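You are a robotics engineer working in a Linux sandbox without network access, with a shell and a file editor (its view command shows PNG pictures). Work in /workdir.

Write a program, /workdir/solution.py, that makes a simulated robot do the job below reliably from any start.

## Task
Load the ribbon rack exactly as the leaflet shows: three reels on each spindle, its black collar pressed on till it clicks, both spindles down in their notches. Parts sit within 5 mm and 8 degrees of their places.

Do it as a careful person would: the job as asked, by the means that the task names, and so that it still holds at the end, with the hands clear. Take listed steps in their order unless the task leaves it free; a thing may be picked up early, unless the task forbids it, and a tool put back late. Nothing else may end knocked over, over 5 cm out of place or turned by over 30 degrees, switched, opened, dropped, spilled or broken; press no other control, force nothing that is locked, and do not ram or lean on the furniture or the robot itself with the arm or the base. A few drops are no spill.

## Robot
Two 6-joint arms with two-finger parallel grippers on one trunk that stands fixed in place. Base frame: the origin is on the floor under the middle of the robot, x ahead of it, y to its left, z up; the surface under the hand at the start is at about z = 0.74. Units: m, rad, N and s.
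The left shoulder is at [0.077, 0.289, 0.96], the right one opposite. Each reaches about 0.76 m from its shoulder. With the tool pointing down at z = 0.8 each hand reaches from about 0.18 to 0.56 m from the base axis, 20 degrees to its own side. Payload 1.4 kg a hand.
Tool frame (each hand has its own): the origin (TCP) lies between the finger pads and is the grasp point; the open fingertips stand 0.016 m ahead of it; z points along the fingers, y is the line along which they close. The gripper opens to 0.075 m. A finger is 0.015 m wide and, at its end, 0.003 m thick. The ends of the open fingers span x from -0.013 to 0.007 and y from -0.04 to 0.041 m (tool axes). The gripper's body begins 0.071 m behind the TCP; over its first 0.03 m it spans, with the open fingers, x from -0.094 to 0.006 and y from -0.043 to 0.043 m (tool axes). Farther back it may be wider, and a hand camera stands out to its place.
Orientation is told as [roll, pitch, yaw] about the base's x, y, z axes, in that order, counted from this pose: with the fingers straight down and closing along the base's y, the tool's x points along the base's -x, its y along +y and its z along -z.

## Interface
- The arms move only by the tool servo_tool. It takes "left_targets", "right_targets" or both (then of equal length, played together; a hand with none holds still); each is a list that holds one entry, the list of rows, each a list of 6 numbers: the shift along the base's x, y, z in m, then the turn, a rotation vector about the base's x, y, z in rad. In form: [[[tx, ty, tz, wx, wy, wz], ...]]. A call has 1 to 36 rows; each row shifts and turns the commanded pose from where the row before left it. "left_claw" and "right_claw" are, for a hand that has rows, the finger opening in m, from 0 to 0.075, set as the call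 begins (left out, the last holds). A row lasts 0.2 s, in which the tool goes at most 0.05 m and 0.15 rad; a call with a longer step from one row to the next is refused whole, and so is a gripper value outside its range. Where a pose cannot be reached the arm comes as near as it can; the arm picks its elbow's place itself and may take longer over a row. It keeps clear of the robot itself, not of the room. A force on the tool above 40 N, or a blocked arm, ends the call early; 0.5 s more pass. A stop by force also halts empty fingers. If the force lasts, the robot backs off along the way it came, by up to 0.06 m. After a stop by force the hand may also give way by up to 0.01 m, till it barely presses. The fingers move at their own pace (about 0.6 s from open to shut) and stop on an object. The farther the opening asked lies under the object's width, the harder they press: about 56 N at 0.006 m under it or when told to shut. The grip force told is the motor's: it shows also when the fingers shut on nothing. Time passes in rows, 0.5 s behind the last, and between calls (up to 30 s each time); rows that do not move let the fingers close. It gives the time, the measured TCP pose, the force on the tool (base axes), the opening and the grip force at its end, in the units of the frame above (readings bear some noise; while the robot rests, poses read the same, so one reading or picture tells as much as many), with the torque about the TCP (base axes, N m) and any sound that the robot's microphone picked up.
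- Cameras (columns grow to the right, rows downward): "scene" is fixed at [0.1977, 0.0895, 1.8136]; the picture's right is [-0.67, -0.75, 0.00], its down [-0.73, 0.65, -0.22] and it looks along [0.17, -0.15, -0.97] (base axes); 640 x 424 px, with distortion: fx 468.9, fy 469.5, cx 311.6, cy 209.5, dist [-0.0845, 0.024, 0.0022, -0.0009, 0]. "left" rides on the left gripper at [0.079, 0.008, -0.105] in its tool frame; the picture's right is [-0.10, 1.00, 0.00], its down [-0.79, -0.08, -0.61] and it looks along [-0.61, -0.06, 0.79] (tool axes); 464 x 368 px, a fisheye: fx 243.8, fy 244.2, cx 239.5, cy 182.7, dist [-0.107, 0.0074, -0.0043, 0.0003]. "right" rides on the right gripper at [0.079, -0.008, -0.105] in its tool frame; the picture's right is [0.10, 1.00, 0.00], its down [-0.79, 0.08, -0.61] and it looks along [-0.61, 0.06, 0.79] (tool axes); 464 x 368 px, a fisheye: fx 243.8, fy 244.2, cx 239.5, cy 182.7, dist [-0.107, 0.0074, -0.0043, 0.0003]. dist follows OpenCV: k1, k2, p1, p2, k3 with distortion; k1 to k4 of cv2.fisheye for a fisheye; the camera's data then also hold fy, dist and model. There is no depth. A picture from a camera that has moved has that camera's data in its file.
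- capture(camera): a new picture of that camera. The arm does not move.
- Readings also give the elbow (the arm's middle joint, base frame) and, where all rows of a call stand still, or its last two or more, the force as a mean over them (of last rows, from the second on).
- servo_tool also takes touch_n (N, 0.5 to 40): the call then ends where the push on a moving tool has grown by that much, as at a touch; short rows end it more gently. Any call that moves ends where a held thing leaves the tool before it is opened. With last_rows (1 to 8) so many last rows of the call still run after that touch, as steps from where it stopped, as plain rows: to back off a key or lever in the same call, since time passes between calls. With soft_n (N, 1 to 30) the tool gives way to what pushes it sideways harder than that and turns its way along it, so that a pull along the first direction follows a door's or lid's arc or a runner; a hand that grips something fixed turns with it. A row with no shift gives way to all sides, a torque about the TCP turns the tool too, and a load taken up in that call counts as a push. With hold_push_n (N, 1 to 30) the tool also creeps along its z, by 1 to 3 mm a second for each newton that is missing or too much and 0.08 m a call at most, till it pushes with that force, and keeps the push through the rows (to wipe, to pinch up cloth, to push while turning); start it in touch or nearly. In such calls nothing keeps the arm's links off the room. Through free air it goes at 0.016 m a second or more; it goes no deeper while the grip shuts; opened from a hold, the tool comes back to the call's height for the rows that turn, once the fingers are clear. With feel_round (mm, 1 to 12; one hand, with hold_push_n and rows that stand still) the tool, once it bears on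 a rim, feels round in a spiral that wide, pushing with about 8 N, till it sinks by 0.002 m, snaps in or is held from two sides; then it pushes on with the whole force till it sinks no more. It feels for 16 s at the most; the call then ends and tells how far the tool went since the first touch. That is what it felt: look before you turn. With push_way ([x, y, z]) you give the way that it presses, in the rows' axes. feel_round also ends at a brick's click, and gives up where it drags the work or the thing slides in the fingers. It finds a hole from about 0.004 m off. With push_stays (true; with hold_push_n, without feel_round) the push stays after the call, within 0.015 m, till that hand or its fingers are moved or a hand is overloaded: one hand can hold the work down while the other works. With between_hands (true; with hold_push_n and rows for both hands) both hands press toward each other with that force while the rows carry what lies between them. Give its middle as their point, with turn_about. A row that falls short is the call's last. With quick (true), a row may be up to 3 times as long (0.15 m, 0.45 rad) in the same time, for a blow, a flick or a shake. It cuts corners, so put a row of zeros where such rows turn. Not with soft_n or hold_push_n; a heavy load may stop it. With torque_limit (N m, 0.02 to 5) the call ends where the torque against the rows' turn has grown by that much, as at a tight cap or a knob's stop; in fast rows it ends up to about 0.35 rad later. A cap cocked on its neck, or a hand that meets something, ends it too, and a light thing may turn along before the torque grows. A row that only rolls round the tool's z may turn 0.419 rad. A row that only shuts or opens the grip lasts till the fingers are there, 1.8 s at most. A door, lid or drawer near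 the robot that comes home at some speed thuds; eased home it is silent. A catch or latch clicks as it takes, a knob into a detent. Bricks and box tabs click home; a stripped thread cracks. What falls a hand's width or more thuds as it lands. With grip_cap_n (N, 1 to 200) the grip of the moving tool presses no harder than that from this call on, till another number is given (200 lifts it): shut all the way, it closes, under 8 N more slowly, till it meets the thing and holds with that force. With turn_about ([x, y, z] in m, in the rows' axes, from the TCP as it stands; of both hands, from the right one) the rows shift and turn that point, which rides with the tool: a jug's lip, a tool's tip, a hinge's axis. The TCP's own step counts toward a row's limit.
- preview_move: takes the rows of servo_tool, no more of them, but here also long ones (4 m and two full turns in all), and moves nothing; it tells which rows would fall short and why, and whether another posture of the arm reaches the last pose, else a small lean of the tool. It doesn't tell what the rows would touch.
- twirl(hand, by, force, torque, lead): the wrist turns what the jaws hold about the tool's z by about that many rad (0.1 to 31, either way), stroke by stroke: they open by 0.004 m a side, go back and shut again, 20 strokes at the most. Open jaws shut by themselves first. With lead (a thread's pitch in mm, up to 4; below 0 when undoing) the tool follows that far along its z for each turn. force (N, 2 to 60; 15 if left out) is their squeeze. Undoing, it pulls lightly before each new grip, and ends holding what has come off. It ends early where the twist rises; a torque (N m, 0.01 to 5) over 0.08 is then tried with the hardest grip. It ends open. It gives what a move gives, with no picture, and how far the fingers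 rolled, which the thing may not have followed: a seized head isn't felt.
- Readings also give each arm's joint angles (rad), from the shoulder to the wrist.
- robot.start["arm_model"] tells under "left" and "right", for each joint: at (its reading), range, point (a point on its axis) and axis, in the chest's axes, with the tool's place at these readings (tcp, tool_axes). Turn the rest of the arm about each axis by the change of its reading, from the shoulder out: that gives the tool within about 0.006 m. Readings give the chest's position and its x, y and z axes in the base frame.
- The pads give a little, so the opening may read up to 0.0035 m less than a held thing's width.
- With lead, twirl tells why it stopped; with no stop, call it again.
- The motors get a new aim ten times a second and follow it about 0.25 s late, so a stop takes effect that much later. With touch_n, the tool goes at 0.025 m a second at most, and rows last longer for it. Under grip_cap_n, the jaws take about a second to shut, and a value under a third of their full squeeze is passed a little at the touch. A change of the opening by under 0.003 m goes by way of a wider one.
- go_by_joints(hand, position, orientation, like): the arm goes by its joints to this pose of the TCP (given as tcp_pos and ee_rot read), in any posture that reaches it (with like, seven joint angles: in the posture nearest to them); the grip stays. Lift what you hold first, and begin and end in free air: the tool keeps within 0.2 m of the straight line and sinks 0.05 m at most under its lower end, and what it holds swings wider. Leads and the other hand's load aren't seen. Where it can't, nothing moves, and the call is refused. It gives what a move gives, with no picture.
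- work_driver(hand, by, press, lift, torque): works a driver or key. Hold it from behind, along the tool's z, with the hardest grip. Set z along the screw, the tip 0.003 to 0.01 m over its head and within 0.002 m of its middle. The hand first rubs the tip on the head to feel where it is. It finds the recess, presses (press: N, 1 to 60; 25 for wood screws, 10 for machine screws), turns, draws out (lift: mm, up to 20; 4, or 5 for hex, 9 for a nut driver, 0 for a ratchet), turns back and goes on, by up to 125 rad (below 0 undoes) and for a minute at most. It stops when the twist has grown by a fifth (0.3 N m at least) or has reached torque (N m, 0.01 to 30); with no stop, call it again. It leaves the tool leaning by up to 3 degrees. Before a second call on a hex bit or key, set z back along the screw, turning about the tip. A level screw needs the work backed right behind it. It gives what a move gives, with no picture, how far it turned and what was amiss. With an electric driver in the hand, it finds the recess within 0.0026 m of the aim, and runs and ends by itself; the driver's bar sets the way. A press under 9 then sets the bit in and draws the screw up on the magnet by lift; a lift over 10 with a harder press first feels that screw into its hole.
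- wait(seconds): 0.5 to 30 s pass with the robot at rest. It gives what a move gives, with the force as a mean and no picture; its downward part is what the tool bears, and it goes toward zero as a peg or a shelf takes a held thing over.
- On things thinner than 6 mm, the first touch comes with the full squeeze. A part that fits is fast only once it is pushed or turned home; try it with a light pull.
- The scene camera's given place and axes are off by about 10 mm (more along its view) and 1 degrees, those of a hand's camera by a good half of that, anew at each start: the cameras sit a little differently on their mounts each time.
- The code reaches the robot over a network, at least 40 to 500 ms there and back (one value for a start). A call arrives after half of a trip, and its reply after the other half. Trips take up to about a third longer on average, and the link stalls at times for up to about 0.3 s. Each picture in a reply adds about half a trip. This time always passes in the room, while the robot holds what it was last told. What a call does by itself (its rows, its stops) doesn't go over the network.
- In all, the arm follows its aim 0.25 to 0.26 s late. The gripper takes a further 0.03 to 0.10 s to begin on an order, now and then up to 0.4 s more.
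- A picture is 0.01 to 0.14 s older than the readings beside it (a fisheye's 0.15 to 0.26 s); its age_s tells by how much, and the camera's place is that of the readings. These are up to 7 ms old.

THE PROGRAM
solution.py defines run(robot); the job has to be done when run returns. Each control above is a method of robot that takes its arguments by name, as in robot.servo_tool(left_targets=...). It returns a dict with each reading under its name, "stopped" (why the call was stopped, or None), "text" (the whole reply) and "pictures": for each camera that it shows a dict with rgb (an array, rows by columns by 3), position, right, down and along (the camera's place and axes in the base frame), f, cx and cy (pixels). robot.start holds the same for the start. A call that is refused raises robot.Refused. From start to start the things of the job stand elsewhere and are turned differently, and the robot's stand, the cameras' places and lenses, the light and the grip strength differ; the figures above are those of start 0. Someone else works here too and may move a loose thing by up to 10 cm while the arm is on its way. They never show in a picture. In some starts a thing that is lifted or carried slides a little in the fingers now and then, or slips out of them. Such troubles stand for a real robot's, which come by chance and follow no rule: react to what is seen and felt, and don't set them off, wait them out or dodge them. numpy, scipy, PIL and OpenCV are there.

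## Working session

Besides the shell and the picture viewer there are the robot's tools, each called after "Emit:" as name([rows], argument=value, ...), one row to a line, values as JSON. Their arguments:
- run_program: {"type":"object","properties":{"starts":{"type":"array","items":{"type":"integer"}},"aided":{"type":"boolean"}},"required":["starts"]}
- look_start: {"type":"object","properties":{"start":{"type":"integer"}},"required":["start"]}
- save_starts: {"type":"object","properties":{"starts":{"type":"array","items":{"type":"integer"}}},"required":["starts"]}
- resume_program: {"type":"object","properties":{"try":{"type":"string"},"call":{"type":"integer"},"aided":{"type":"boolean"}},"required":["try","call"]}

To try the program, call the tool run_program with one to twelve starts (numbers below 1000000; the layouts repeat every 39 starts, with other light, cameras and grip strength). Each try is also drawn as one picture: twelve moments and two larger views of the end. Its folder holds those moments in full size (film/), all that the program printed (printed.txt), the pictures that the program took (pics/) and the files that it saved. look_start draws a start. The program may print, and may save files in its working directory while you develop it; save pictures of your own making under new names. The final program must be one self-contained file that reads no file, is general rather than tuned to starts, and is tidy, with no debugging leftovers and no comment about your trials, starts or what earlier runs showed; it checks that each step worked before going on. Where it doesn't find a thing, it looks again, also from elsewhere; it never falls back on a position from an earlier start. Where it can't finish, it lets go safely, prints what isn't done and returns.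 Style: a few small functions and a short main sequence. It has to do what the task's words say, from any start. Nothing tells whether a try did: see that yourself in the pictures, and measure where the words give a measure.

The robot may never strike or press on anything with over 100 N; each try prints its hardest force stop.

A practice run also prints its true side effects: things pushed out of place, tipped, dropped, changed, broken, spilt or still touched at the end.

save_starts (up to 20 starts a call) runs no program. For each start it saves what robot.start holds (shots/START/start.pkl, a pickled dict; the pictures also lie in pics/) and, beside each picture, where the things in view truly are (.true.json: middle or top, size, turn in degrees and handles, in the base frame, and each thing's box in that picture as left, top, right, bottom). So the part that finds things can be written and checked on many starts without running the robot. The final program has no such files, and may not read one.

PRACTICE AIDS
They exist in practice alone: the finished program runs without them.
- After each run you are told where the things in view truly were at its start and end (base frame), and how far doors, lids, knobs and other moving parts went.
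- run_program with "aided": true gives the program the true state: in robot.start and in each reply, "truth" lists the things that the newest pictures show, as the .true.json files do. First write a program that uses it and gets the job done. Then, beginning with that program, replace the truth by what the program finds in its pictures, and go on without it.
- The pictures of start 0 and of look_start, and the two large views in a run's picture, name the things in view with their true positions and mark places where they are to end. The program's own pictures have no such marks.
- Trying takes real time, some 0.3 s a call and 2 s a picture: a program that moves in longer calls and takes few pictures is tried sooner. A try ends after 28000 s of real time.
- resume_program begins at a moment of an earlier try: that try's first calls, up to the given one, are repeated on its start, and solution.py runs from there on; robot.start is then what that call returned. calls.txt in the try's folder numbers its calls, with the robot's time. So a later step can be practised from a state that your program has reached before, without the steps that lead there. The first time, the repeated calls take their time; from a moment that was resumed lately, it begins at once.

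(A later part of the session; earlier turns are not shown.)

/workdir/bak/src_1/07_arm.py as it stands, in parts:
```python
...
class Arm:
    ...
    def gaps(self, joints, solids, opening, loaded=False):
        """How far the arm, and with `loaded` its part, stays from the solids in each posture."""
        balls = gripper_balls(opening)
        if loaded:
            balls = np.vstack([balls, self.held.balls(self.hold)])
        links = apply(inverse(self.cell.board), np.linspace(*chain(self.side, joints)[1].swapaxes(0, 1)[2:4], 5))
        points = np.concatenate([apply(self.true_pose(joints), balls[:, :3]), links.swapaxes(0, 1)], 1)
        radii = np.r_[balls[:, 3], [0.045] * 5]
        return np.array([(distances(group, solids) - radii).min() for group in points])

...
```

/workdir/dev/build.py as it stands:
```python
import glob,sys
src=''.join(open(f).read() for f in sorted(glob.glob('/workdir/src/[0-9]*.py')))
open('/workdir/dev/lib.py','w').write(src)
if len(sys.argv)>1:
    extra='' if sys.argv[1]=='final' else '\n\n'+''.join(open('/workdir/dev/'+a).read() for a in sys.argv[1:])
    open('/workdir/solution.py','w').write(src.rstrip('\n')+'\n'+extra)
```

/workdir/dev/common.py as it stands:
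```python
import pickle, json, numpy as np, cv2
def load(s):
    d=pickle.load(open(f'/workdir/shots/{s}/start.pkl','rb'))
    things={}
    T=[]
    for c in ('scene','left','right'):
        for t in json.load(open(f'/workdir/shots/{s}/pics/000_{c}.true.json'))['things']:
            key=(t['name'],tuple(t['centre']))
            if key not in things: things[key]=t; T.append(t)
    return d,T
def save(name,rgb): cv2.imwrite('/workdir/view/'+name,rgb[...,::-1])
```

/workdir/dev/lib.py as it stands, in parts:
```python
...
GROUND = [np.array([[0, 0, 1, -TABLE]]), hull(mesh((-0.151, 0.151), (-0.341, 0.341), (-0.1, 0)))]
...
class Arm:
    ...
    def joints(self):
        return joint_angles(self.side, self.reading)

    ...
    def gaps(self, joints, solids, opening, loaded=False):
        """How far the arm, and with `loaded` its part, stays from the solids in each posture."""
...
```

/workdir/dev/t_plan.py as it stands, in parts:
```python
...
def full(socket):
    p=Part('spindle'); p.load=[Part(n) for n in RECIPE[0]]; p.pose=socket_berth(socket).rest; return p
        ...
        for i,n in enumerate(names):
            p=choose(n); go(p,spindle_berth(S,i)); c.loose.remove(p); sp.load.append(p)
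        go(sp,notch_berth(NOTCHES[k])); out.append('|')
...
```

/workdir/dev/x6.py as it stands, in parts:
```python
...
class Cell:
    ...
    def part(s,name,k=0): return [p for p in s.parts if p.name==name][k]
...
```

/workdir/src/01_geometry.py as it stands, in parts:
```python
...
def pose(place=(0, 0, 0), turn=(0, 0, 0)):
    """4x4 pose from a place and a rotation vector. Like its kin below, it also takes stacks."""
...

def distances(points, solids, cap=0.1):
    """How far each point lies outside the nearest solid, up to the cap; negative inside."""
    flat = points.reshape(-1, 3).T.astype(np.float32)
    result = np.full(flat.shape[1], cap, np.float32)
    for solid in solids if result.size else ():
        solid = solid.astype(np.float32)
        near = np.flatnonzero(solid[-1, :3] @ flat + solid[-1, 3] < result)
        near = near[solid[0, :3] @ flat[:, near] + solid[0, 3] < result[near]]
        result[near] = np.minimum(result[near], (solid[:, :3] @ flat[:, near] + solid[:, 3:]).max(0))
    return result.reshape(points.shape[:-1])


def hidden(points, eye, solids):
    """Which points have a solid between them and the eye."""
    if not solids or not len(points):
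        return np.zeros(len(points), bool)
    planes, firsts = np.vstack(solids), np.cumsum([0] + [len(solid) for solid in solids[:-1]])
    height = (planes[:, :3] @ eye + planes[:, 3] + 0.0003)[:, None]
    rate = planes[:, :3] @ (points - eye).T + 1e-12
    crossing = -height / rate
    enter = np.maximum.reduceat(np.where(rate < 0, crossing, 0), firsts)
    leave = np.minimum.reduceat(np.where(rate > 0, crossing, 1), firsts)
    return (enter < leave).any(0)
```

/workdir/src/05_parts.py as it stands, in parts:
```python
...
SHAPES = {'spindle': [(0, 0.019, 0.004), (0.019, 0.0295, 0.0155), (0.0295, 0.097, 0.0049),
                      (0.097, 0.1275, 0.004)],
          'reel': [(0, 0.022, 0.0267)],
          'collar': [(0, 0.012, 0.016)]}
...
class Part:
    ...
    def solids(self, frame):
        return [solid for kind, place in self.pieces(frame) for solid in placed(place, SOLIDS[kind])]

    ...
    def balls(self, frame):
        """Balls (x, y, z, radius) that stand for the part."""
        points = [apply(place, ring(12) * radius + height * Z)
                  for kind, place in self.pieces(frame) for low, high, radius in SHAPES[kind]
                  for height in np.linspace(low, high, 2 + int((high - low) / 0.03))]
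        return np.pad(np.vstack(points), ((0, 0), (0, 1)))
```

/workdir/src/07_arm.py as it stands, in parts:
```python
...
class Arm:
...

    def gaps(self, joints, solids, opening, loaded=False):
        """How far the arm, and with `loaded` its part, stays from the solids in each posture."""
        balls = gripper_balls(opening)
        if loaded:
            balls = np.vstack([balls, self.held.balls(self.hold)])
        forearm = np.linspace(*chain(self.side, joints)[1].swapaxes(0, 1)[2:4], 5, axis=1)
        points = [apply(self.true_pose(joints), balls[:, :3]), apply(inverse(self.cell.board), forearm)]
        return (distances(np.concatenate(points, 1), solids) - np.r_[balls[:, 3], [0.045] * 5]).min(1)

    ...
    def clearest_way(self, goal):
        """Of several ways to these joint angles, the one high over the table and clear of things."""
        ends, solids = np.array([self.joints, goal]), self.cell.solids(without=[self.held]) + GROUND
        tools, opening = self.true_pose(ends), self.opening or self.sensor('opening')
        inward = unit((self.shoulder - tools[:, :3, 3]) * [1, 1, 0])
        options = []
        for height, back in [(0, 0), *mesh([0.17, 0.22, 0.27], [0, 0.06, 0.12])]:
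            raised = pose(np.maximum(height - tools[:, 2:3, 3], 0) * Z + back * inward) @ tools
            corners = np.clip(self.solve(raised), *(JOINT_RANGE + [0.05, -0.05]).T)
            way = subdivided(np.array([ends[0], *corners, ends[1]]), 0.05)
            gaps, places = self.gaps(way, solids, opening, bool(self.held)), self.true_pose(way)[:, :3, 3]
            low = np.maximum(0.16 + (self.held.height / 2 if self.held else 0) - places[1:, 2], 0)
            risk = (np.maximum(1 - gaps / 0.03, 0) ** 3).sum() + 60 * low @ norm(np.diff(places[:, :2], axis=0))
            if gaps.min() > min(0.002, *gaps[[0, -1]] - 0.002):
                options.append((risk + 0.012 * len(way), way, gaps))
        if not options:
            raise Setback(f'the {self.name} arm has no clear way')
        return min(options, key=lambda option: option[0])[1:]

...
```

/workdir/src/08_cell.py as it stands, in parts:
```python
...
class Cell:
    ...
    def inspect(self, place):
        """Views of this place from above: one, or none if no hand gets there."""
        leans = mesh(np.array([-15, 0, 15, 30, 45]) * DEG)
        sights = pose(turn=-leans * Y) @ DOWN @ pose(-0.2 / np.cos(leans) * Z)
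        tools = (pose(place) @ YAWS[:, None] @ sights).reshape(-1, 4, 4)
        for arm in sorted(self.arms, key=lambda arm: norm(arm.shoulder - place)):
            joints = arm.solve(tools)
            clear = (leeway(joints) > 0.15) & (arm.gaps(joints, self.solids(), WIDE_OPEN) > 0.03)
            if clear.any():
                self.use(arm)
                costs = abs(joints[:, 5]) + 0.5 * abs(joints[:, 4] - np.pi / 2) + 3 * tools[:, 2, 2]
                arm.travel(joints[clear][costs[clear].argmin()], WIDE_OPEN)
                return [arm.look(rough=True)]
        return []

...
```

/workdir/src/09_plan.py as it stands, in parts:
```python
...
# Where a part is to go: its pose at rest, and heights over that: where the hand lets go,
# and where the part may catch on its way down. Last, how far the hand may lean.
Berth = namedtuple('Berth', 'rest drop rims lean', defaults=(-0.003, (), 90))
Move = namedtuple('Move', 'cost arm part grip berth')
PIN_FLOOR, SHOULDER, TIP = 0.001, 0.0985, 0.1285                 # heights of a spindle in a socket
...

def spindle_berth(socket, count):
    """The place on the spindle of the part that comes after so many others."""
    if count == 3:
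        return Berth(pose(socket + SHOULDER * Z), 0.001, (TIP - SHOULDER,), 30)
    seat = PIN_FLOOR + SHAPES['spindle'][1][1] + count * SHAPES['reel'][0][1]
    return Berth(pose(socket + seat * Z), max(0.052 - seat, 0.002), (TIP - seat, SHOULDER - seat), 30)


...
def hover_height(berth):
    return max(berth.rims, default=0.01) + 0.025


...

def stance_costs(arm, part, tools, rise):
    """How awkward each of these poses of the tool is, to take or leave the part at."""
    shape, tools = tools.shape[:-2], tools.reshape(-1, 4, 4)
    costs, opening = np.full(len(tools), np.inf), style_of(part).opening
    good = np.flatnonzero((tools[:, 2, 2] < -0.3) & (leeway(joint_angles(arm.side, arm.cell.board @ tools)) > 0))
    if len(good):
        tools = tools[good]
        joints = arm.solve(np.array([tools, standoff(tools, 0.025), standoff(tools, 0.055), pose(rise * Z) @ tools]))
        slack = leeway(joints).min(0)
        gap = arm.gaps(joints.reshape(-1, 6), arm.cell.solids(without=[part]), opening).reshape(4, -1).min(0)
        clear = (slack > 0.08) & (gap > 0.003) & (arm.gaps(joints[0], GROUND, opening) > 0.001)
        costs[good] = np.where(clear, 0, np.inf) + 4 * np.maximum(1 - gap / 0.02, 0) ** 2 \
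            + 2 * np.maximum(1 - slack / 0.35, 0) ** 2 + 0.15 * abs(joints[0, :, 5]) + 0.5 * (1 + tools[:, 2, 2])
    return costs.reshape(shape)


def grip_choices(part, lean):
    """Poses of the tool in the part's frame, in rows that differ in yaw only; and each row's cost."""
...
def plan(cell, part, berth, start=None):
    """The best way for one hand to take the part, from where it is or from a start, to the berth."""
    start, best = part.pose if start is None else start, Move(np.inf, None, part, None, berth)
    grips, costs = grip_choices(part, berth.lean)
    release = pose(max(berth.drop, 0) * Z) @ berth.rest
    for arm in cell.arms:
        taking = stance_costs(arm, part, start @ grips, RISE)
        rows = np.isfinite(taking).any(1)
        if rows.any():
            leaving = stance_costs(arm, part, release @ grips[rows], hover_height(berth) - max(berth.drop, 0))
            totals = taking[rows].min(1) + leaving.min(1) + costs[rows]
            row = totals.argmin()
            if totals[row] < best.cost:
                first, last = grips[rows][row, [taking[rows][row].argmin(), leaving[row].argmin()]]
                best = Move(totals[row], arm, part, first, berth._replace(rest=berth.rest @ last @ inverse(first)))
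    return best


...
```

```bash
cd /workdir && python3 - <<'E'
p='/workdir/src/09_plan.py'; s=open(p).read()
s=s.replace("""# and where the part may catch on its way down. Last, how far the hand may lean.
Berth = namedtuple('Berth', 'rest drop rims lean', defaults=(-0.003, (), 90))""","""# and where the part may catch on its way down. Last, the spindle that it goes on.
Berth = namedtuple('Berth', 'rest drop rims host', defaults=(-0.003, (), None))""")
s=s.replace('''def spindle_berth(socket, count):
    """The place on the spindle of the part that comes after so many others."""
    if count == 3:
        return Berth(pose(socket + SHOULDER * Z), 0.001, (TIP - SHOULDER,), 30)
    seat = PIN_FLOOR + SHAPES['spindle'][1][1] + count * SHAPES['reel'][0][1]
    return Berth(pose(socket + seat * Z), max(0.052 - seat, 0.002), (TIP - seat, SHOULDER - seat), 30)''','''def spindle_berth(socket, spindle, part):
    """The place of the next part on a spindle that stands in the socket."""
    if part.kind == 'collar':
        return Berth(pose(socket + SHOULDER * Z), 0.001, (TIP - SHOULDER,), spindle)
    seat = PIN_FLOOR + SHAPES['spindle'][1][1] + len(spindle.load) * part.height
    return Berth(pose(socket + seat * Z), max(0.052 - seat, 0.002), (TIP - seat, SHOULDER - seat), spindle)''')
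s=s.replace("def stance_costs(arm, part, tools, rise):","def stance_costs(arm, part, tools, rise, host=None):")
s=s.replace("""        gap = arm.gaps(joints.reshape(-1, 6), arm.cell.solids(without=[part]), opening).reshape(4, -1).min(0)
        clear = (slack > 0.08) & (gap > 0.003) & (arm.gaps(joints[0], GROUND, opening) > 0.001)
""","""        below = GROUND + (host.solids(host.pose) if host else [])
        gap = arm.gaps(joints.reshape(-1, 6), arm.cell.solids(without=[part, host]), opening).reshape(4, -1).min(0)
        clear = (slack > 0.08) & (gap > 0.003) & (arm.gaps(joints[0], below, opening) > 0.001)
""")
s=s.replace("grip_choices(part, berth.lean)","grip_choices(part, 30 if berth.host else 90)")
s=s.replace("hover_height(berth) - max(berth.drop, 0))","hover_height(berth) - lift, berth.host)").replace("    release = pose(max(berth.drop, 0) * Z) @ berth.rest\n","    lift = max(berth.drop, 0)\n    release = pose(lift * Z) @ berth.rest\n")
open(p,'w').write(s)
E
sed -i 's/spindle_berth(S,i)/spindle_berth(S,sp,p)/' dev/t_plan.py; python3 dev/build.py; python3 -m cProfile -s tottime dev/t_plan.py "[0]" | head -30
```

```text
0 [440. -65.] lay R ['spi:r1.0/-40', 'spi:r0.7/-50'] L ['spi:r1.2/-40', 'spi:r0.8/-40']
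     spi:r0.1/20 red:r0.1/10 whi:r0.1/10 (gre:l0.2/0) gre:r0.1/10 col:r3.8/-30 spi:r1.0/-40 | spi:r0.0/10 blu:r0.2/10 (yel:l0.1/10) yel:r0.2/10 pin:r0.5/30 col:r0.2/10 spi:r0.7/-50 | 17s
         1128085 function calls (1098012 primitive calls) in 18.279 seconds

   Ordered by: internal time

   ncalls  tottime  percall  cumtime  percall filename:lineno(function)
      155   13.024    0.084   14.270    0.092 lib.py:98(distances)
     5204    0.808    0.000    0.808    0.000 {method 'reduce' of 'numpy.ufunc' objects}
      567    0.467    0.001    1.086    0.002 lib.py:659(chain)
     4906    0.411    0.000    0.779    0.000 lib.py:26(pose)
      604    0.360    0.001    0.371    0.001 lib.py:39(apply)
     2711    0.350    0.000    0.350    0.000 {method 'nonzero' of 'numpy.ndarray' objects}
      315    0.195    0.001    1.213    0.004 lib.py:697(error_effects)
      338    0.133    0.000    0.348    0.001 lib.py:672(joint_angles)
      126    0.116    0.001   15.751    0.125 lib.py:778(gaps)
     5380    0.104    0.000    0.132    0.000 _stride_tricks_impl.py:340(_broadcast_to)
     1587    0.092    0.000    0.202    0.000 numeric.py:1556(cross)
     2076    0.087    0.000    0.092    0.000 shape_base.py:380(stack)
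       12    0.081    0.007    0.117    0.010 lib.py:152(project)
    12451    0.072    0.000    0.072    0.000 {method 'astype' of 'numpy.ndarray' objects}
     5053    0.071    0.000    0.108    0.000 function_base.py:26(linspace)
     4907    0.062    0.000    0.134    0.000 _shape_base_impl.py:1211(tile)
     1260    0.057    0.000    0.057    0.000 {built-in method numpy._core._multiarray_umath.concatenate}
      363    0.056    0.000    0.056    0.000 {built-in method marshal.loads}
    64/61    0.054    0.001    0.061    0.001 {built-in method _imp.create_dynamic}
      149    0.051    0.000    0.193    0.001 lib.py:454(gripper_balls)
    10563    0.042    0.000    0.063    0.000 numeric.py:1420(normalize_axis_tuple)
    24241    0.041    0.000    0.041    0.000 {built-in method numpy.array}
       84    0.038    0.000   17.136    0.204 lib.py:1004(stance_costs)
```

```bash
cd /workdir && python3 - <<'E'
p='/workdir/src/01_geometry.py'; s=open(p).read()
a=s.index("def distances("); b=s.index("def hidden(")
s=s[:a]+'''def distances(points, solids, cap=0.1):
    """How far each point lies outside the nearest solid, up to the cap; negative inside."""
    x, y, z = flat = np.ascontiguousarray(points.reshape(-1, 3).T, np.float32)
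    result = np.full(points.shape[:-1], cap, np.float32)
    least = result.reshape(-1)
    for solid in map(np.float32, solids):
        a, b, c, d = solid[solid[:, 2].argmax()]
        near = np.flatnonzero(a * x + b * y + c * z + d < least)
        for a, b, c, d in solid[np.r_[solid[:, :2].argmax(0), solid[:, :2].argmin(0)]]:
            near = near[a * x[near] + b * y[near] + c * z[near] + d < least[near]]
        least[near] = np.minimum(least[near], (solid[:, :3] @ flat[:, near] + solid[:, 3:]).max(0))
    return result


'''+s[b:]
open(p,'w').write(s)
p='/workdir/src/07_arm.py'; s=open(p).read()
s=s.replace("""        return (distances(np.concatenate(points, 1), solids) - np.r_[balls[:, 3], [0.045] * 5]).min(1)""","""        radii = np.r_[balls[:, 3], [0.045] * 5]
        return (distances(np.concatenate(points, 1), solids, radii + 0.06 - 0.04 * (joints.size > 999)) - radii).min(1)""")
s=s.replace("radii + 0.06 - 0.04 * (joints.size > 999)","radii + reach").replace("def gaps(self, joints, solids, opening, loaded=False):","def gaps(self, joints, solids, opening, reach=0.02, loaded=False):")
s=s.replace('''stays from the solids in each posture."""''','''stays from the solids in each posture.

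        Gaps wider than the reach are not told apart.
        """''')
s=s.replace("self.gaps(way, solids, opening, bool(self.held))","self.gaps(way, solids, opening, 0.06, bool(self.held))")
open(p,'w').write(s)
p='/workdir/src/08_cell.py'; s=open(p).read()
s=s.replace("WIDE_OPEN) > 0.03)","WIDE_OPEN, 0.04) > 0.03)")
open(p,'w').write(s)
E
python3 dev/build.py; python3 -m cProfile -s tottime dev/t_plan.py "[0]" | head -14; (python3 dev/t_plan.py "range(1,20)" > /tmp/pa.txt & python3 dev/t_plan.py "range(20,39)" > /tmp/pb.txt; wait); cat /tmp/pa.txt /tmp/pb.txt
```

```text
0 [440. -65.] lay R ['spi:r1.0/-40', 'spi:r0.7/-50'] L ['spi:r1.2/-40', 'spi:r0.8/-40']
     spi:r0.1/20 red:r0.1/10 whi:r0.1/10 (gre:l0.2/0) gre:r0.1/10 col:r3.8/-30 spi:r1.0/-40 | spi:r0.0/10 blu:r0.2/10 (yel:l0.1/10) yel:r0.2/10 pin:r0.5/30 col:r0.2/10 spi:r0.7/-50 | 8s
         1191132 function calls (1161058 primitive calls) in 9.286 seconds

   Ordered by: internal time

   ncalls  tottime  percall  cumtime  percall filename:lineno(function)
      155    3.706    0.024    4.364    0.028 lib.py:98(distances)
      567    0.569    0.001    1.340    0.002 lib.py:661(chain)
     4906    0.505    0.000    0.968    0.000 lib.py:26(pose)
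      604    0.465    0.001    0.479    0.001 lib.py:39(apply)
     2711    0.294    0.000    0.294    0.000 {method 'nonzero' of 'numpy.ndarray' objects}
      315    0.232    0.001    1.484    0.005 lib.py:699(error_effects)
      338    0.166    0.000    0.430    0.001 lib.py:674(joint_angles)
1 [340. -65.] lay R ['spi:r1.0/-40', 'spi:r0.6/-50'] L ['spi:r4.2/40', 'spi:r1.9/40']
     spi:r0.1/20 red:r0.4/0 whi:l1.0/30 gre:r0.5/10 col:r4.4/-30 spi:r1.0/-40 | spi:r0.1/20 blu:r0.0/10 yel:r0.9/0 pin:r0.0/10 col:l0.4/30 spi:r0.7/-50 | 6s
2 [440.  85.] lay R ['spi:r1.0/-40', 'spi:r0.7/-40'] L ['spi:l1.5/60', 'spi:l2.5/60']
     spi:r0.0/10 red:r0.1/10 whi:l0.2/20 gre:l0.1/20 **FAIL collar spi:r1.0/-40 | spi:r0.1/20 blu:r0.0/10 yel:l1.1/20 (pin:l5.6/50) pin:r0.0/10 col:l0.1/20 spi:r0.7/-40 | 10s
3 [340. -15.] lay R ['spi:r0.9/-40', 'spi:r0.6/-40'] L ['spi:r1.0/-40', 'spi:r0.7/-40']
     spi:r0.0/10 red:r0.2/10 whi:l0.6/30 gre:l0.5/20 col:r0.2/10 spi:r0.9/-40 | spi:r0.0/10 blu:r2.7/10 yel:l0.5/20 pin:r0.1/0 col:r0.0/10 spi:r0.6/-40 | 5s
4 [390.  35.] lay R ['spi:r3.5/-60', 'spi:r2.2/-60'] L ['inf', 'inf']
     spi:r0.1/20 red:r0.2/10 whi:l0.6/20 gre:r0.0/10 col:l1.0/20 spi:r1.0/-40 | spi:r0.0/10 blu:r0.1/10 yel:l1.7/-20 pin:r0.0/10 col:l0.1/20 spi:r0.7/-40 | 5s
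5 [390.  35.] lay R ['spi:r1.0/-40', 'spi:r0.6/-40'] L ['spi:l1.9/60', 'inf']
     **FAIL spindle red:r0.1/10 whi:l0.2/20 gre:l0.3/20 col:r0.7/10 spi:r1.0/-40 | spi:l0.2/20 blu:r0.1/10 yel:l0.1/20 pin:r0.0/10 col:l0.3/20 spi:r0.7/-40 | 4s
6 [340. -65.] lay R ['spi:r1.9/-60', 'spi:r0.6/-50'] L ['spi:r3.3/-40', 'spi:r0.8/-40']
     spi:r0.0/10 red:r0.4/30 whi:r0.0/10 gre:l1.1/30 col:r0.7/-10 spi:r1.0/-40 | spi:l0.4/30 blu:r1.5/-20 yel:r0.8/10 pin:r0.0/10 col:r2.9/30 spi:r0.6/-50 | 5s
7 [440. -15.] lay R ['spi:r1.0/-40', 'spi:r0.7/-50'] L ['spi:r1.5/-40', 'spi:r1.2/-40']
     spi:r0.0/10 red:r0.1/10 whi:r0.1/10 (gre:l0.8/-10) gre:r0.7/0 col:r0.0/10 spi:r1.0/-40 | spi:r0.0/10 blu:r0.1/10 (yel:l0.4/0) yel:r0.6/0 pin:r0.0/10 (col:l0.1/10) col:r0.1/10 spi:r0.7/-50 | 8s
8 [340.  35.] lay R ['spi:l2.3/60', 'spi:r1.8/-20'] L ['spi:l2.0/60', 'spi:l3.3/60']
     spi:r0.0/10 red:r0.1/10 whi:l0.4/20 gre:l0.1/20 col:r0.1/0 spi:r1.0/-40 | spi:l0.1/10 blu:r0.9/-20 yel:r1.5/-10 pin:r0.0/10 col:r0.1/10 spi:r0.6/-50 | 6s
9 [440. -15.] lay R ['spi:r1.0/-50', 'spi:r0.7/-50'] L ['spi:r1.6/-40', 'spi:r1.2/-40']
     spi:r0.4/30 red:r0.1/10 (whi:l0.2/10) whi:r0.1/10 (gre:l0.2/10) gre:r0.1/10 col:r0.0/10 spi:r1.0/-50 | spi:l0.8/40 blu:r2.2/30 (yel:l0.3/0) yel:r0.6/0 pin:r0.0/10 (col:l0.1/10) col:r0.1/10 spi:r0.7/-40 | 9s
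10 [390.  35.] lay R ['spi:r1.0/-40', 'spi:r0.6/-40'] L ['spi:l1.9/60', 'inf']
     spi:r0.0/10 red:r0.1/10 whi:l0.2/20 gre:l0.3/20 col:r0.0/10 spi:r1.0/-40 | spi:l0.3/20 blu:r0.4/0 yel:l1.1/20 pin:r0.0/10 **FAIL collar spi:r0.7/-40 | 8s
11 [340.  35.] lay R ['spi:r1.0/-50', 'spi:r0.6/-50'] L ['spi:l2.3/60', 'spi:r1.9/-40']
     spi:l0.0/10 red:r0.4/0 whi:l0.2/20 gre:l0.2/20 col:r0.2/10 spi:r1.0/-40 | spi:l0.0/10 blu:r0.4/30 yel:l0.1/20 pin:r2.1/-20 col:r0.0/10 spi:r0.6/-50 | 6s
12 [390.  35.] lay R ['spi:r1.0/-40', 'spi:r0.6/-40'] L ['spi:l1.9/60', 'inf']
     spi:r0.0/10 red:r0.0/10 whi:l0.3/20 gre:l0.1/20 col:l3.0/-20 spi:r1.0/-40 | spi:r0.0/10 blu:r0.1/10 yel:l0.2/20 pin:r0.2/10 col:l0.2/20 spi:r0.7/-40 | 7s
13 [390. -65.] lay R ['spi:r3.2/-50', 'spi:r1.0/-50'] L ['spi:r3.3/-40', 'spi:r0.8/-40']
     spi:r0.0/10 red:r0.1/10 whi:r0.1/10 gre:r1.3/0 col:r0.0/10 spi:r1.0/-50 | spi:r0.0/10 blu:r0.9/0 yel:r3.8/30 pin:r0.0/10 col:r0.2/20 spi:r0.7/-50 | 5s
14 [340.  85.] lay R ['inf', 'inf'] L ['spi:r4.3/-40', 'spi:r2.8/-40']
     spi:l0.1/10 (red:r0.4/20) red:l0.2/0 whi:l0.1/10 gre:l1.5/-20 col:l1.9/10 spi:l1.5/60 | spi:l0.1/20 (blu:r0.5/20) blu:l0.2/0 yel:l0.0/10 pin:l0.9/30 **FAIL collar spi:r1.7/-40 | 11s
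15 [340.  35.] lay R ['spi:l2.5/60', 'spi:r1.8/-20'] L ['spi:l2.1/60', 'spi:r1.9/-40']
     spi:r0.0/10 red:r0.0/10 whi:l1.0/20 gre:l0.2/20 col:r0.1/10 spi:r1.0/-40 | spi:l0.0/10 blu:r0.9/-20 yel:l0.1/20 pin:r0.0/10 col:r0.4/0 spi:r0.6/-50 | 5s
16 [440. -65.] lay R ['spi:r1.0/-40', 'spi:r0.7/-40'] L ['spi:r1.2/-40', 'spi:r0.8/-40']
     spi:r0.0/10 red:r0.1/10 whi:r0.9/20 (gre:l0.1/10) gre:r0.1/10 col:r0.0/10 spi:r1.0/-40 | spi:l0.8/40 blu:r0.1/10 (yel:l0.1/10) yel:r0.2/10 pin:r0.0/10 col:r0.3/20 spi:r0.7/-50 | 6s
17 [390.  85.] lay R ['spi:l1.6/60', 'spi:r2.2/-30'] L ['spi:l2.0/60', 'spi:l2.7/60']
     spi:r0.0/10 red:r0.5/10 whi:r0.6/10 gre:l0.3/20 col:r0.4/30 spi:r1.0/-40 | spi:l0.0/10 blu:r0.0/10 yel:l0.1/20 pin:r0.0/10 col:l0.1/20 spi:r0.6/-50 | 5s
18 [499.  53.] lay R ['spi:r1.7/60', 'spi:r5.8/-60'] L ['spi:r2.3/60', 'inf']
     spi:r0.7/30 **FAIL red **FAIL white **FAIL green **FAIL collar spi:r1.6/60 | spi:r0.7/30 **FAIL blue **FAIL yellow **FAIL pink **FAIL collar **FAIL spindle | 24s
19 [390. -15.] lay R ['spi:r1.9/-50', 'spi:r0.7/-40'] L ['spi:r2.2/-50', 'spi:r0.8/-40']
     spi:r0.0/10 red:r0.0/10 whi:l2.4/30 gre:l1.0/30 (col:r1.3/40) col:r0.1/10 spi:r1.0/-40 | spi:r0.0/10 blu:r0.2/10 yel:l0.9/30 pin:r0.1/10 col:l1.1/30 spi:r0.7/-50 | 5s
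21 [440.  35.] lay R ['spi:r1.0/-40', 'spi:r0.8/-40'] L ['spi:l3.7/60', 'inf']
     spi:r0.4/30 red:r0.0/10 whi:l0.4/30 gre:l1.0/30 col:l1.2/30 spi:r1.0/-40 | spi:l0.4/30 blu:r0.0/10 yel:l0.9/30 pin:r0.1/20 col:l1.1/30 spi:r0.7/-50 | 5s
22 [490.  85.] lay R ['spi:r1.0/-40', 'spi:r0.8/-50'] L ['spi:l1.5/60', 'inf']
     spi:r0.1/10 red:r0.1/20 whi:l0.9/30 gre:l0.9/30 col:r0.1/20 spi:r1.0/-40 | spi:l0.4/30 blu:r0.1/20 yel:l0.9/30 (pin:r1.3/40) pin:r0.1/20 col:l0.9/30 spi:r0.9/-50 | 5s
24 [340.  35.] lay R ['spi:r1.0/-50', 'spi:r0.7/-50'] L ['spi:l2.2/60', 'spi:r2.0/-40']
     spi:r0.0/10 red:r0.1/10 whi:l0.2/20 gre:r0.3/0 col:r0.2/0 spi:r1.0/-40 | spi:r0.0/10 blu:r0.6/-10 yel:l0.3/20 pin:r0.0/10 col:l0.5/20 spi:r0.6/-50 | 7s
25 [340. -65.] lay R ['spi:r1.0/-40', 'spi:r0.7/-40'] L ['spi:r3.6/40', 'spi:r1.9/40']
     spi:r0.0/10 red:r0.1/10 whi:r0.2/20 gre:r0.9/30 (col:r2.5/40) col:r0.1/10 spi:r1.0/-40 | spi:r0.0/10 blu:r0.1/10 yel:r0.4/10 pin:r1.4/10 col:r0.0/10 spi:r0.6/-50 | 6s
26 [340.  85.] lay R ['spi:l2.3/60', 'spi:l3.2/60'] L ['spi:l2.2/60', 'spi:l3.0/60']
     spi:r0.0/10 red:r0.0/10 whi:l0.1/10 gre:l0.0/10 col:r0.2/20 spi:r1.3/-60 | spi:r0.0/10 blu:r0.0/10 yel:l0.0/10 pin:l0.2/20 col:l0.1/10 spi:r0.6/-50 | 6s
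27 [390. -15.] lay R ['spi:r1.0/-40', 'spi:r0.6/-50'] L ['inf', 'spi:r3.7/50']
     spi:l0.4/30 red:r0.1/10 whi:l0.9/30 gre:l0.9/30 col:r0.1/10 spi:r1.0/-40 | spi:r0.0/10 blu:r0.0/10 yel:r0.2/20 pin:r0.1/20 col:r0.1/10 spi:r0.7/-50 | 5s
28 [440.  85.] lay R ['spi:r1.0/-40', 'spi:r0.7/-40'] L ['spi:l1.9/60', 'spi:l2.5/60']
     spi:r0.0/10 red:r0.1/10 whi:l0.2/20 gre:l0.2/20 col:r0.3/10 spi:r1.0/-40 | spi:r0.0/10 blu:r0.1/10 yel:l0.1/20 pin:r1.6/30 col:r0.2/10 spi:r0.7/-40 | 5s
29 [340.  35.] lay R ['spi:r1.0/-40', 'spi:r0.6/-40'] L ['spi:l2.0/60', 'spi:r1.9/-40']
     spi:r0.0/10 red:r0.1/10 whi:l0.2/20 gre:l1.7/-10 col:r0.2/10 spi:r1.0/-40 | spi:l0.1/10 blu:r0.0/10 yel:l0.1/20 pin:r0.4/30 col:r0.1/20 spi:r0.6/-50 | 5s
30 [340.  85.] lay R ['spi:l1.7/60', 'spi:l2.6/60'] L ['spi:r2.0/-40', 'spi:r3.9/-40']
     spi:r0.0/10 red:r0.0/10 whi:l1.7/-20 gre:l0.2/10 col:r0.1/10 spi:r1.0/-40 | spi:l0.0/10 blu:r0.1/10 yel:l0.0/10 pin:r0.1/10 col:l0.3/10 spi:r0.6/-50 | 5s
31 [ 340. -115.] lay R ['spi:r1.0/-40', 'spi:r0.7/-40'] L ['spi:r1.0/-40', 'spi:r0.7/-40']
     spi:r0.0/10 red:r0.1/10 whi:r0.7/0 gre:r0.3/0 col:r1.3/-10 spi:r1.0/-40 | spi:r0.4/30 blu:r0.1/10 yel:r0.9/30 pin:r0.1/10 col:r0.7/0 spi:r0.7/-60 | 5s
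32 [340. -15.] lay R ['spi:r2.1/-40', 'spi:r0.6/-40'] L ['spi:r2.2/-40', 'spi:r0.7/-40']
     spi:r0.0/10 red:r0.2/0 whi:l0.6/20 gre:l0.5/20 col:r0.6/-10 spi:r0.9/-40 | spi:r0.0/10 blu:r0.1/20 yel:l0.5/20 pin:r0.0/10 col:r1.1/0 spi:r0.6/-40 | 5s
33 [390. -65.] lay R ['spi:r1.0/-40', 'spi:r0.7/-50'] L ['spi:r3.3/-50', 'spi:r1.9/40']
     spi:r0.1/20 red:r0.4/30 whi:r0.1/20 gre:r1.5/30 col:r1.5/-10 spi:r1.0/-40 | spi:r0.1/20 blu:r0.2/10 (yel:l0.1/0) yel:r0.0/10 pin:r0.9/10 **FAIL collar spi:r0.7/-40 | 10s
34 [390.  35.] lay R ['spi:r1.0/-40', 'spi:r0.6/-40'] L ['spi:l1.9/60', 'inf']
     spi:r0.0/10 red:r0.3/10 whi:l0.1/20 gre:l0.2/20 **FAIL collar spi:r1.0/-40 | spi:l0.3/20 blu:r0.9/10 yel:l0.1/20 pin:r0.1/10 col:l0.2/20 spi:r0.7/-40 | 9s
35 [390. -65.] lay R ['spi:r1.0/-40', 'spi:r0.7/-40'] L ['spi:r1.1/-40', 'spi:r0.8/-40']
     spi:r0.1/20 red:r0.1/10 whi:r0.1/10 gre:r0.1/20 col:r0.3/0 spi:r1.0/-40 | spi:r0.4/30 blu:r0.1/10 (yel:l0.9/20) yel:r0.9/20 pin:r0.0/10 col:r2.4/20 spi:r0.7/-40 | 6s
36 [440.  35.] lay R ['spi:r1.0/-40', 'spi:r0.7/-40'] L ['spi:l2.0/60', 'inf']
     spi:l0.4/30 red:r0.1/10 (whi:r3.6/50) whi:r0.0/10 gre:l1.0/30 col:r0.0/10 spi:r1.0/-40 | spi:l0.5/30 blu:r0.0/10 yel:l0.9/30 pin:r0.9/30 col:l0.9/30 spi:r0.7/-50 | 6s
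37 [390.  35.] lay R ['spi:r1.0/-40', 'spi:r0.6/-40'] L ['spi:l1.9/60', 'inf']
     spi:r0.0/10 red:r0.1/10 whi:r0.5/10 gre:l0.1/20 col:r0.0/10 spi:r1.0/-40 | **FAIL spindle blu:r0.0/10 yel:l0.3/20 pin:r0.1/10 col:l0.3/20 spi:r0.7/-40 | 6s
38 [440. -65.] lay R ['spi:r1.0/-40', 'spi:r0.7/-50'] L ['spi:r1.2/-40', 'spi:r0.8/-50']
     spi:r0.4/30 red:r0.4/30 whi:r0.0/10 (gre:l0.2/20) gre:r0.3/10 col:r0.7/-10 spi:r1.0/-40 | **FAIL spindle blu:r0.1/10 (yel:l0.3/20) yel:r0.3/10 pin:r0.0/10 col:r0.0/10 spi:r0.7/-50 | 6s
```

```bash
cd /workdir && ls -la . src dev
```

```text
.:
total 96
drwxr-xr-x 10 agent agent  4096 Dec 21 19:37 .
drwxr-xr-x 22 root  root   4096 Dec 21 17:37 ..
-rw-r--r--  1 agent agent    40 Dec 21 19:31 .gitignore
drwxr-xr-x  3 agent agent  4096 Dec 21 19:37 bak
drwxr-xr-x  3 agent agent  4096 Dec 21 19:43 dev
drwxr-xr-x  2 agent agent  4096 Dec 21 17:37 pics
drwxr-xr-x 12 agent agent  4096 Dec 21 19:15 runs
drwxr-xr-x 42 agent agent  4096 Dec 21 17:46 shots
-rw-r--r--  1 agent agent 45795 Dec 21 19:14 solution.py
drwxr-xr-x  2 agent agent  4096 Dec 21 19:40 src
drwxr-xr-x  3 agent agent  4096 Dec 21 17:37 start0
drwxr-xr-x  2 agent agent  4096 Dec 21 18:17 view

dev:
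total 584
drwxr-xr-x  3 agent agent   4096 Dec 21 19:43 .
drwxr-xr-x 10 agent agent   4096 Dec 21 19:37 ..
drwxr-xr-x  2 agent agent   4096 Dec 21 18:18 __pycache__
-rw-r--r--  1 agent agent   2005 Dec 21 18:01 armerr.py
-rw-r--r--  1 agent agent    343 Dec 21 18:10 build.py
-rw-r--r--  1 agent agent   1827 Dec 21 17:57 cam.py
-rw-r--r--  1 agent agent    457 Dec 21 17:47 common.py
-rw-r--r--  1 agent agent   2372 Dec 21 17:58 edge.py
-rw-r--r--  1 agent agent    930 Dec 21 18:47 fake.py
-rw-r--r--  1 agent agent   1407 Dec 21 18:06 fing.py
-rw-r--r--  1 agent agent   2432 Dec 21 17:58 fit0.py
-rw-r--r--  1 agent agent   2318 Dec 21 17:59 fit1.py
-rw-r--r--  1 agent agent 341733 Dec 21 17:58 grip.pkl
-rw-r--r--  1 agent agent   1549 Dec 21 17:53 harness.py
-rw-r--r--  1 agent agent   2553 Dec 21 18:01 ik.py
-rw-r--r--  1 agent agent   1018 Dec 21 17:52 kin.py
-rw-r--r--  1 agent agent  54103 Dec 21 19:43 lib.py
-rw-r--r--  1 agent agent   1342 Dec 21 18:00 meas.py
-rw-r--r--  1 agent agent    799 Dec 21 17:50 mont.py
-rw-r--r--  1 agent agent   5016 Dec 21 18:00 poses004.pkl
-rw-r--r--  1 agent agent   5082 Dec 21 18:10 poses004b.pkl
-rw-r--r--  1 agent agent   1712 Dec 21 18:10 rackfit.py
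-rw-r--r--  1 agent agent   1196 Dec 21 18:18 rec.py
-rw-r--r--  1 agent agent     33 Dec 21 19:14 replay.json
-rw-r--r--  1 agent agent   1276 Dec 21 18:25 show.py
-rw-r--r--  1 agent agent   1352 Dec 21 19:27 startviews.py
-rw-r--r--  1 agent agent    561 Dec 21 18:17 t_arm.py
-rw-r--r--  1 agent agent   1534 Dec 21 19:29 t_col.py
-rw-r--r--  1 agent agent    789 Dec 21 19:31 t_find.py
-rw-r--r--  1 agent agent   1007 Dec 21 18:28 t_fit.py
-rw-r--r--  1 agent agent    746 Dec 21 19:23 t_lag.py
-rw-r--r--  1 agent agent    847 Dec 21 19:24 t_lag2.py
-rw-r--r--  1 agent agent    683 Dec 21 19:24 t_lag3.py
-rw-r--r--  1 agent agent    938 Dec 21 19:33 t_leaf.py
-rw-r--r--  1 agent agent   1153 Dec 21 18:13 t_mount.py
-rw-r--r--  1 agent agent    750 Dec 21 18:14 t_mount2.py
-rw-r--r--  1 agent agent   2676 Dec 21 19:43 t_plan.py
-rw-r--r--  1 agent agent   1059 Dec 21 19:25 t_stiff.py
-rw-r--r--  1 agent agent    903 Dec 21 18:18 x1.py
-rw-r--r--  1 agent agent   1110 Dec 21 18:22 x2.py
-rw-r--r--  1 agent agent   2024 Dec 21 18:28 x3.py
-rw-r--r--  1 agent agent   3929 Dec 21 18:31 x4.py
-rw-r--r--  1 agent agent   5501 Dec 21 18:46 x5.py
-rw-r--r--  1 agent agent   5524 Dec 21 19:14 x6.py
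-rw-r--r--  1 agent agent   4450 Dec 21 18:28 x_base.py

src:
total 76
drwxr-xr-x  2 agent agent  4096 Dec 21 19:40 .
drwxr-xr-x 10 agent agent  4096 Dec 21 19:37 ..
-rw-r--r--  1 agent agent  4357 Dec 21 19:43 01_geometry.py
-rw-r--r--  1 agent agent  7250 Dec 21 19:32 02_view.py
-rw-r--r--  1 agent agent  5962 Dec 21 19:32 03_board.py
-rw-r--r--  1 agent agent  3563 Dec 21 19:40 04_gripper.py
-rw-r--r--  1 agent agent  3424 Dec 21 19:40 05_parts.py
-rw-r--r--  1 agent agent  5588 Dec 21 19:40 06_find.py
-rw-r--r--  1 agent agent 11501 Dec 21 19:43 07_arm.py
-rw-r--r--  1 agent agent  5372 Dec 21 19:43 08_cell.py
-rw-r--r--  1 agent agent  7086 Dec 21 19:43 09_plan.py
```

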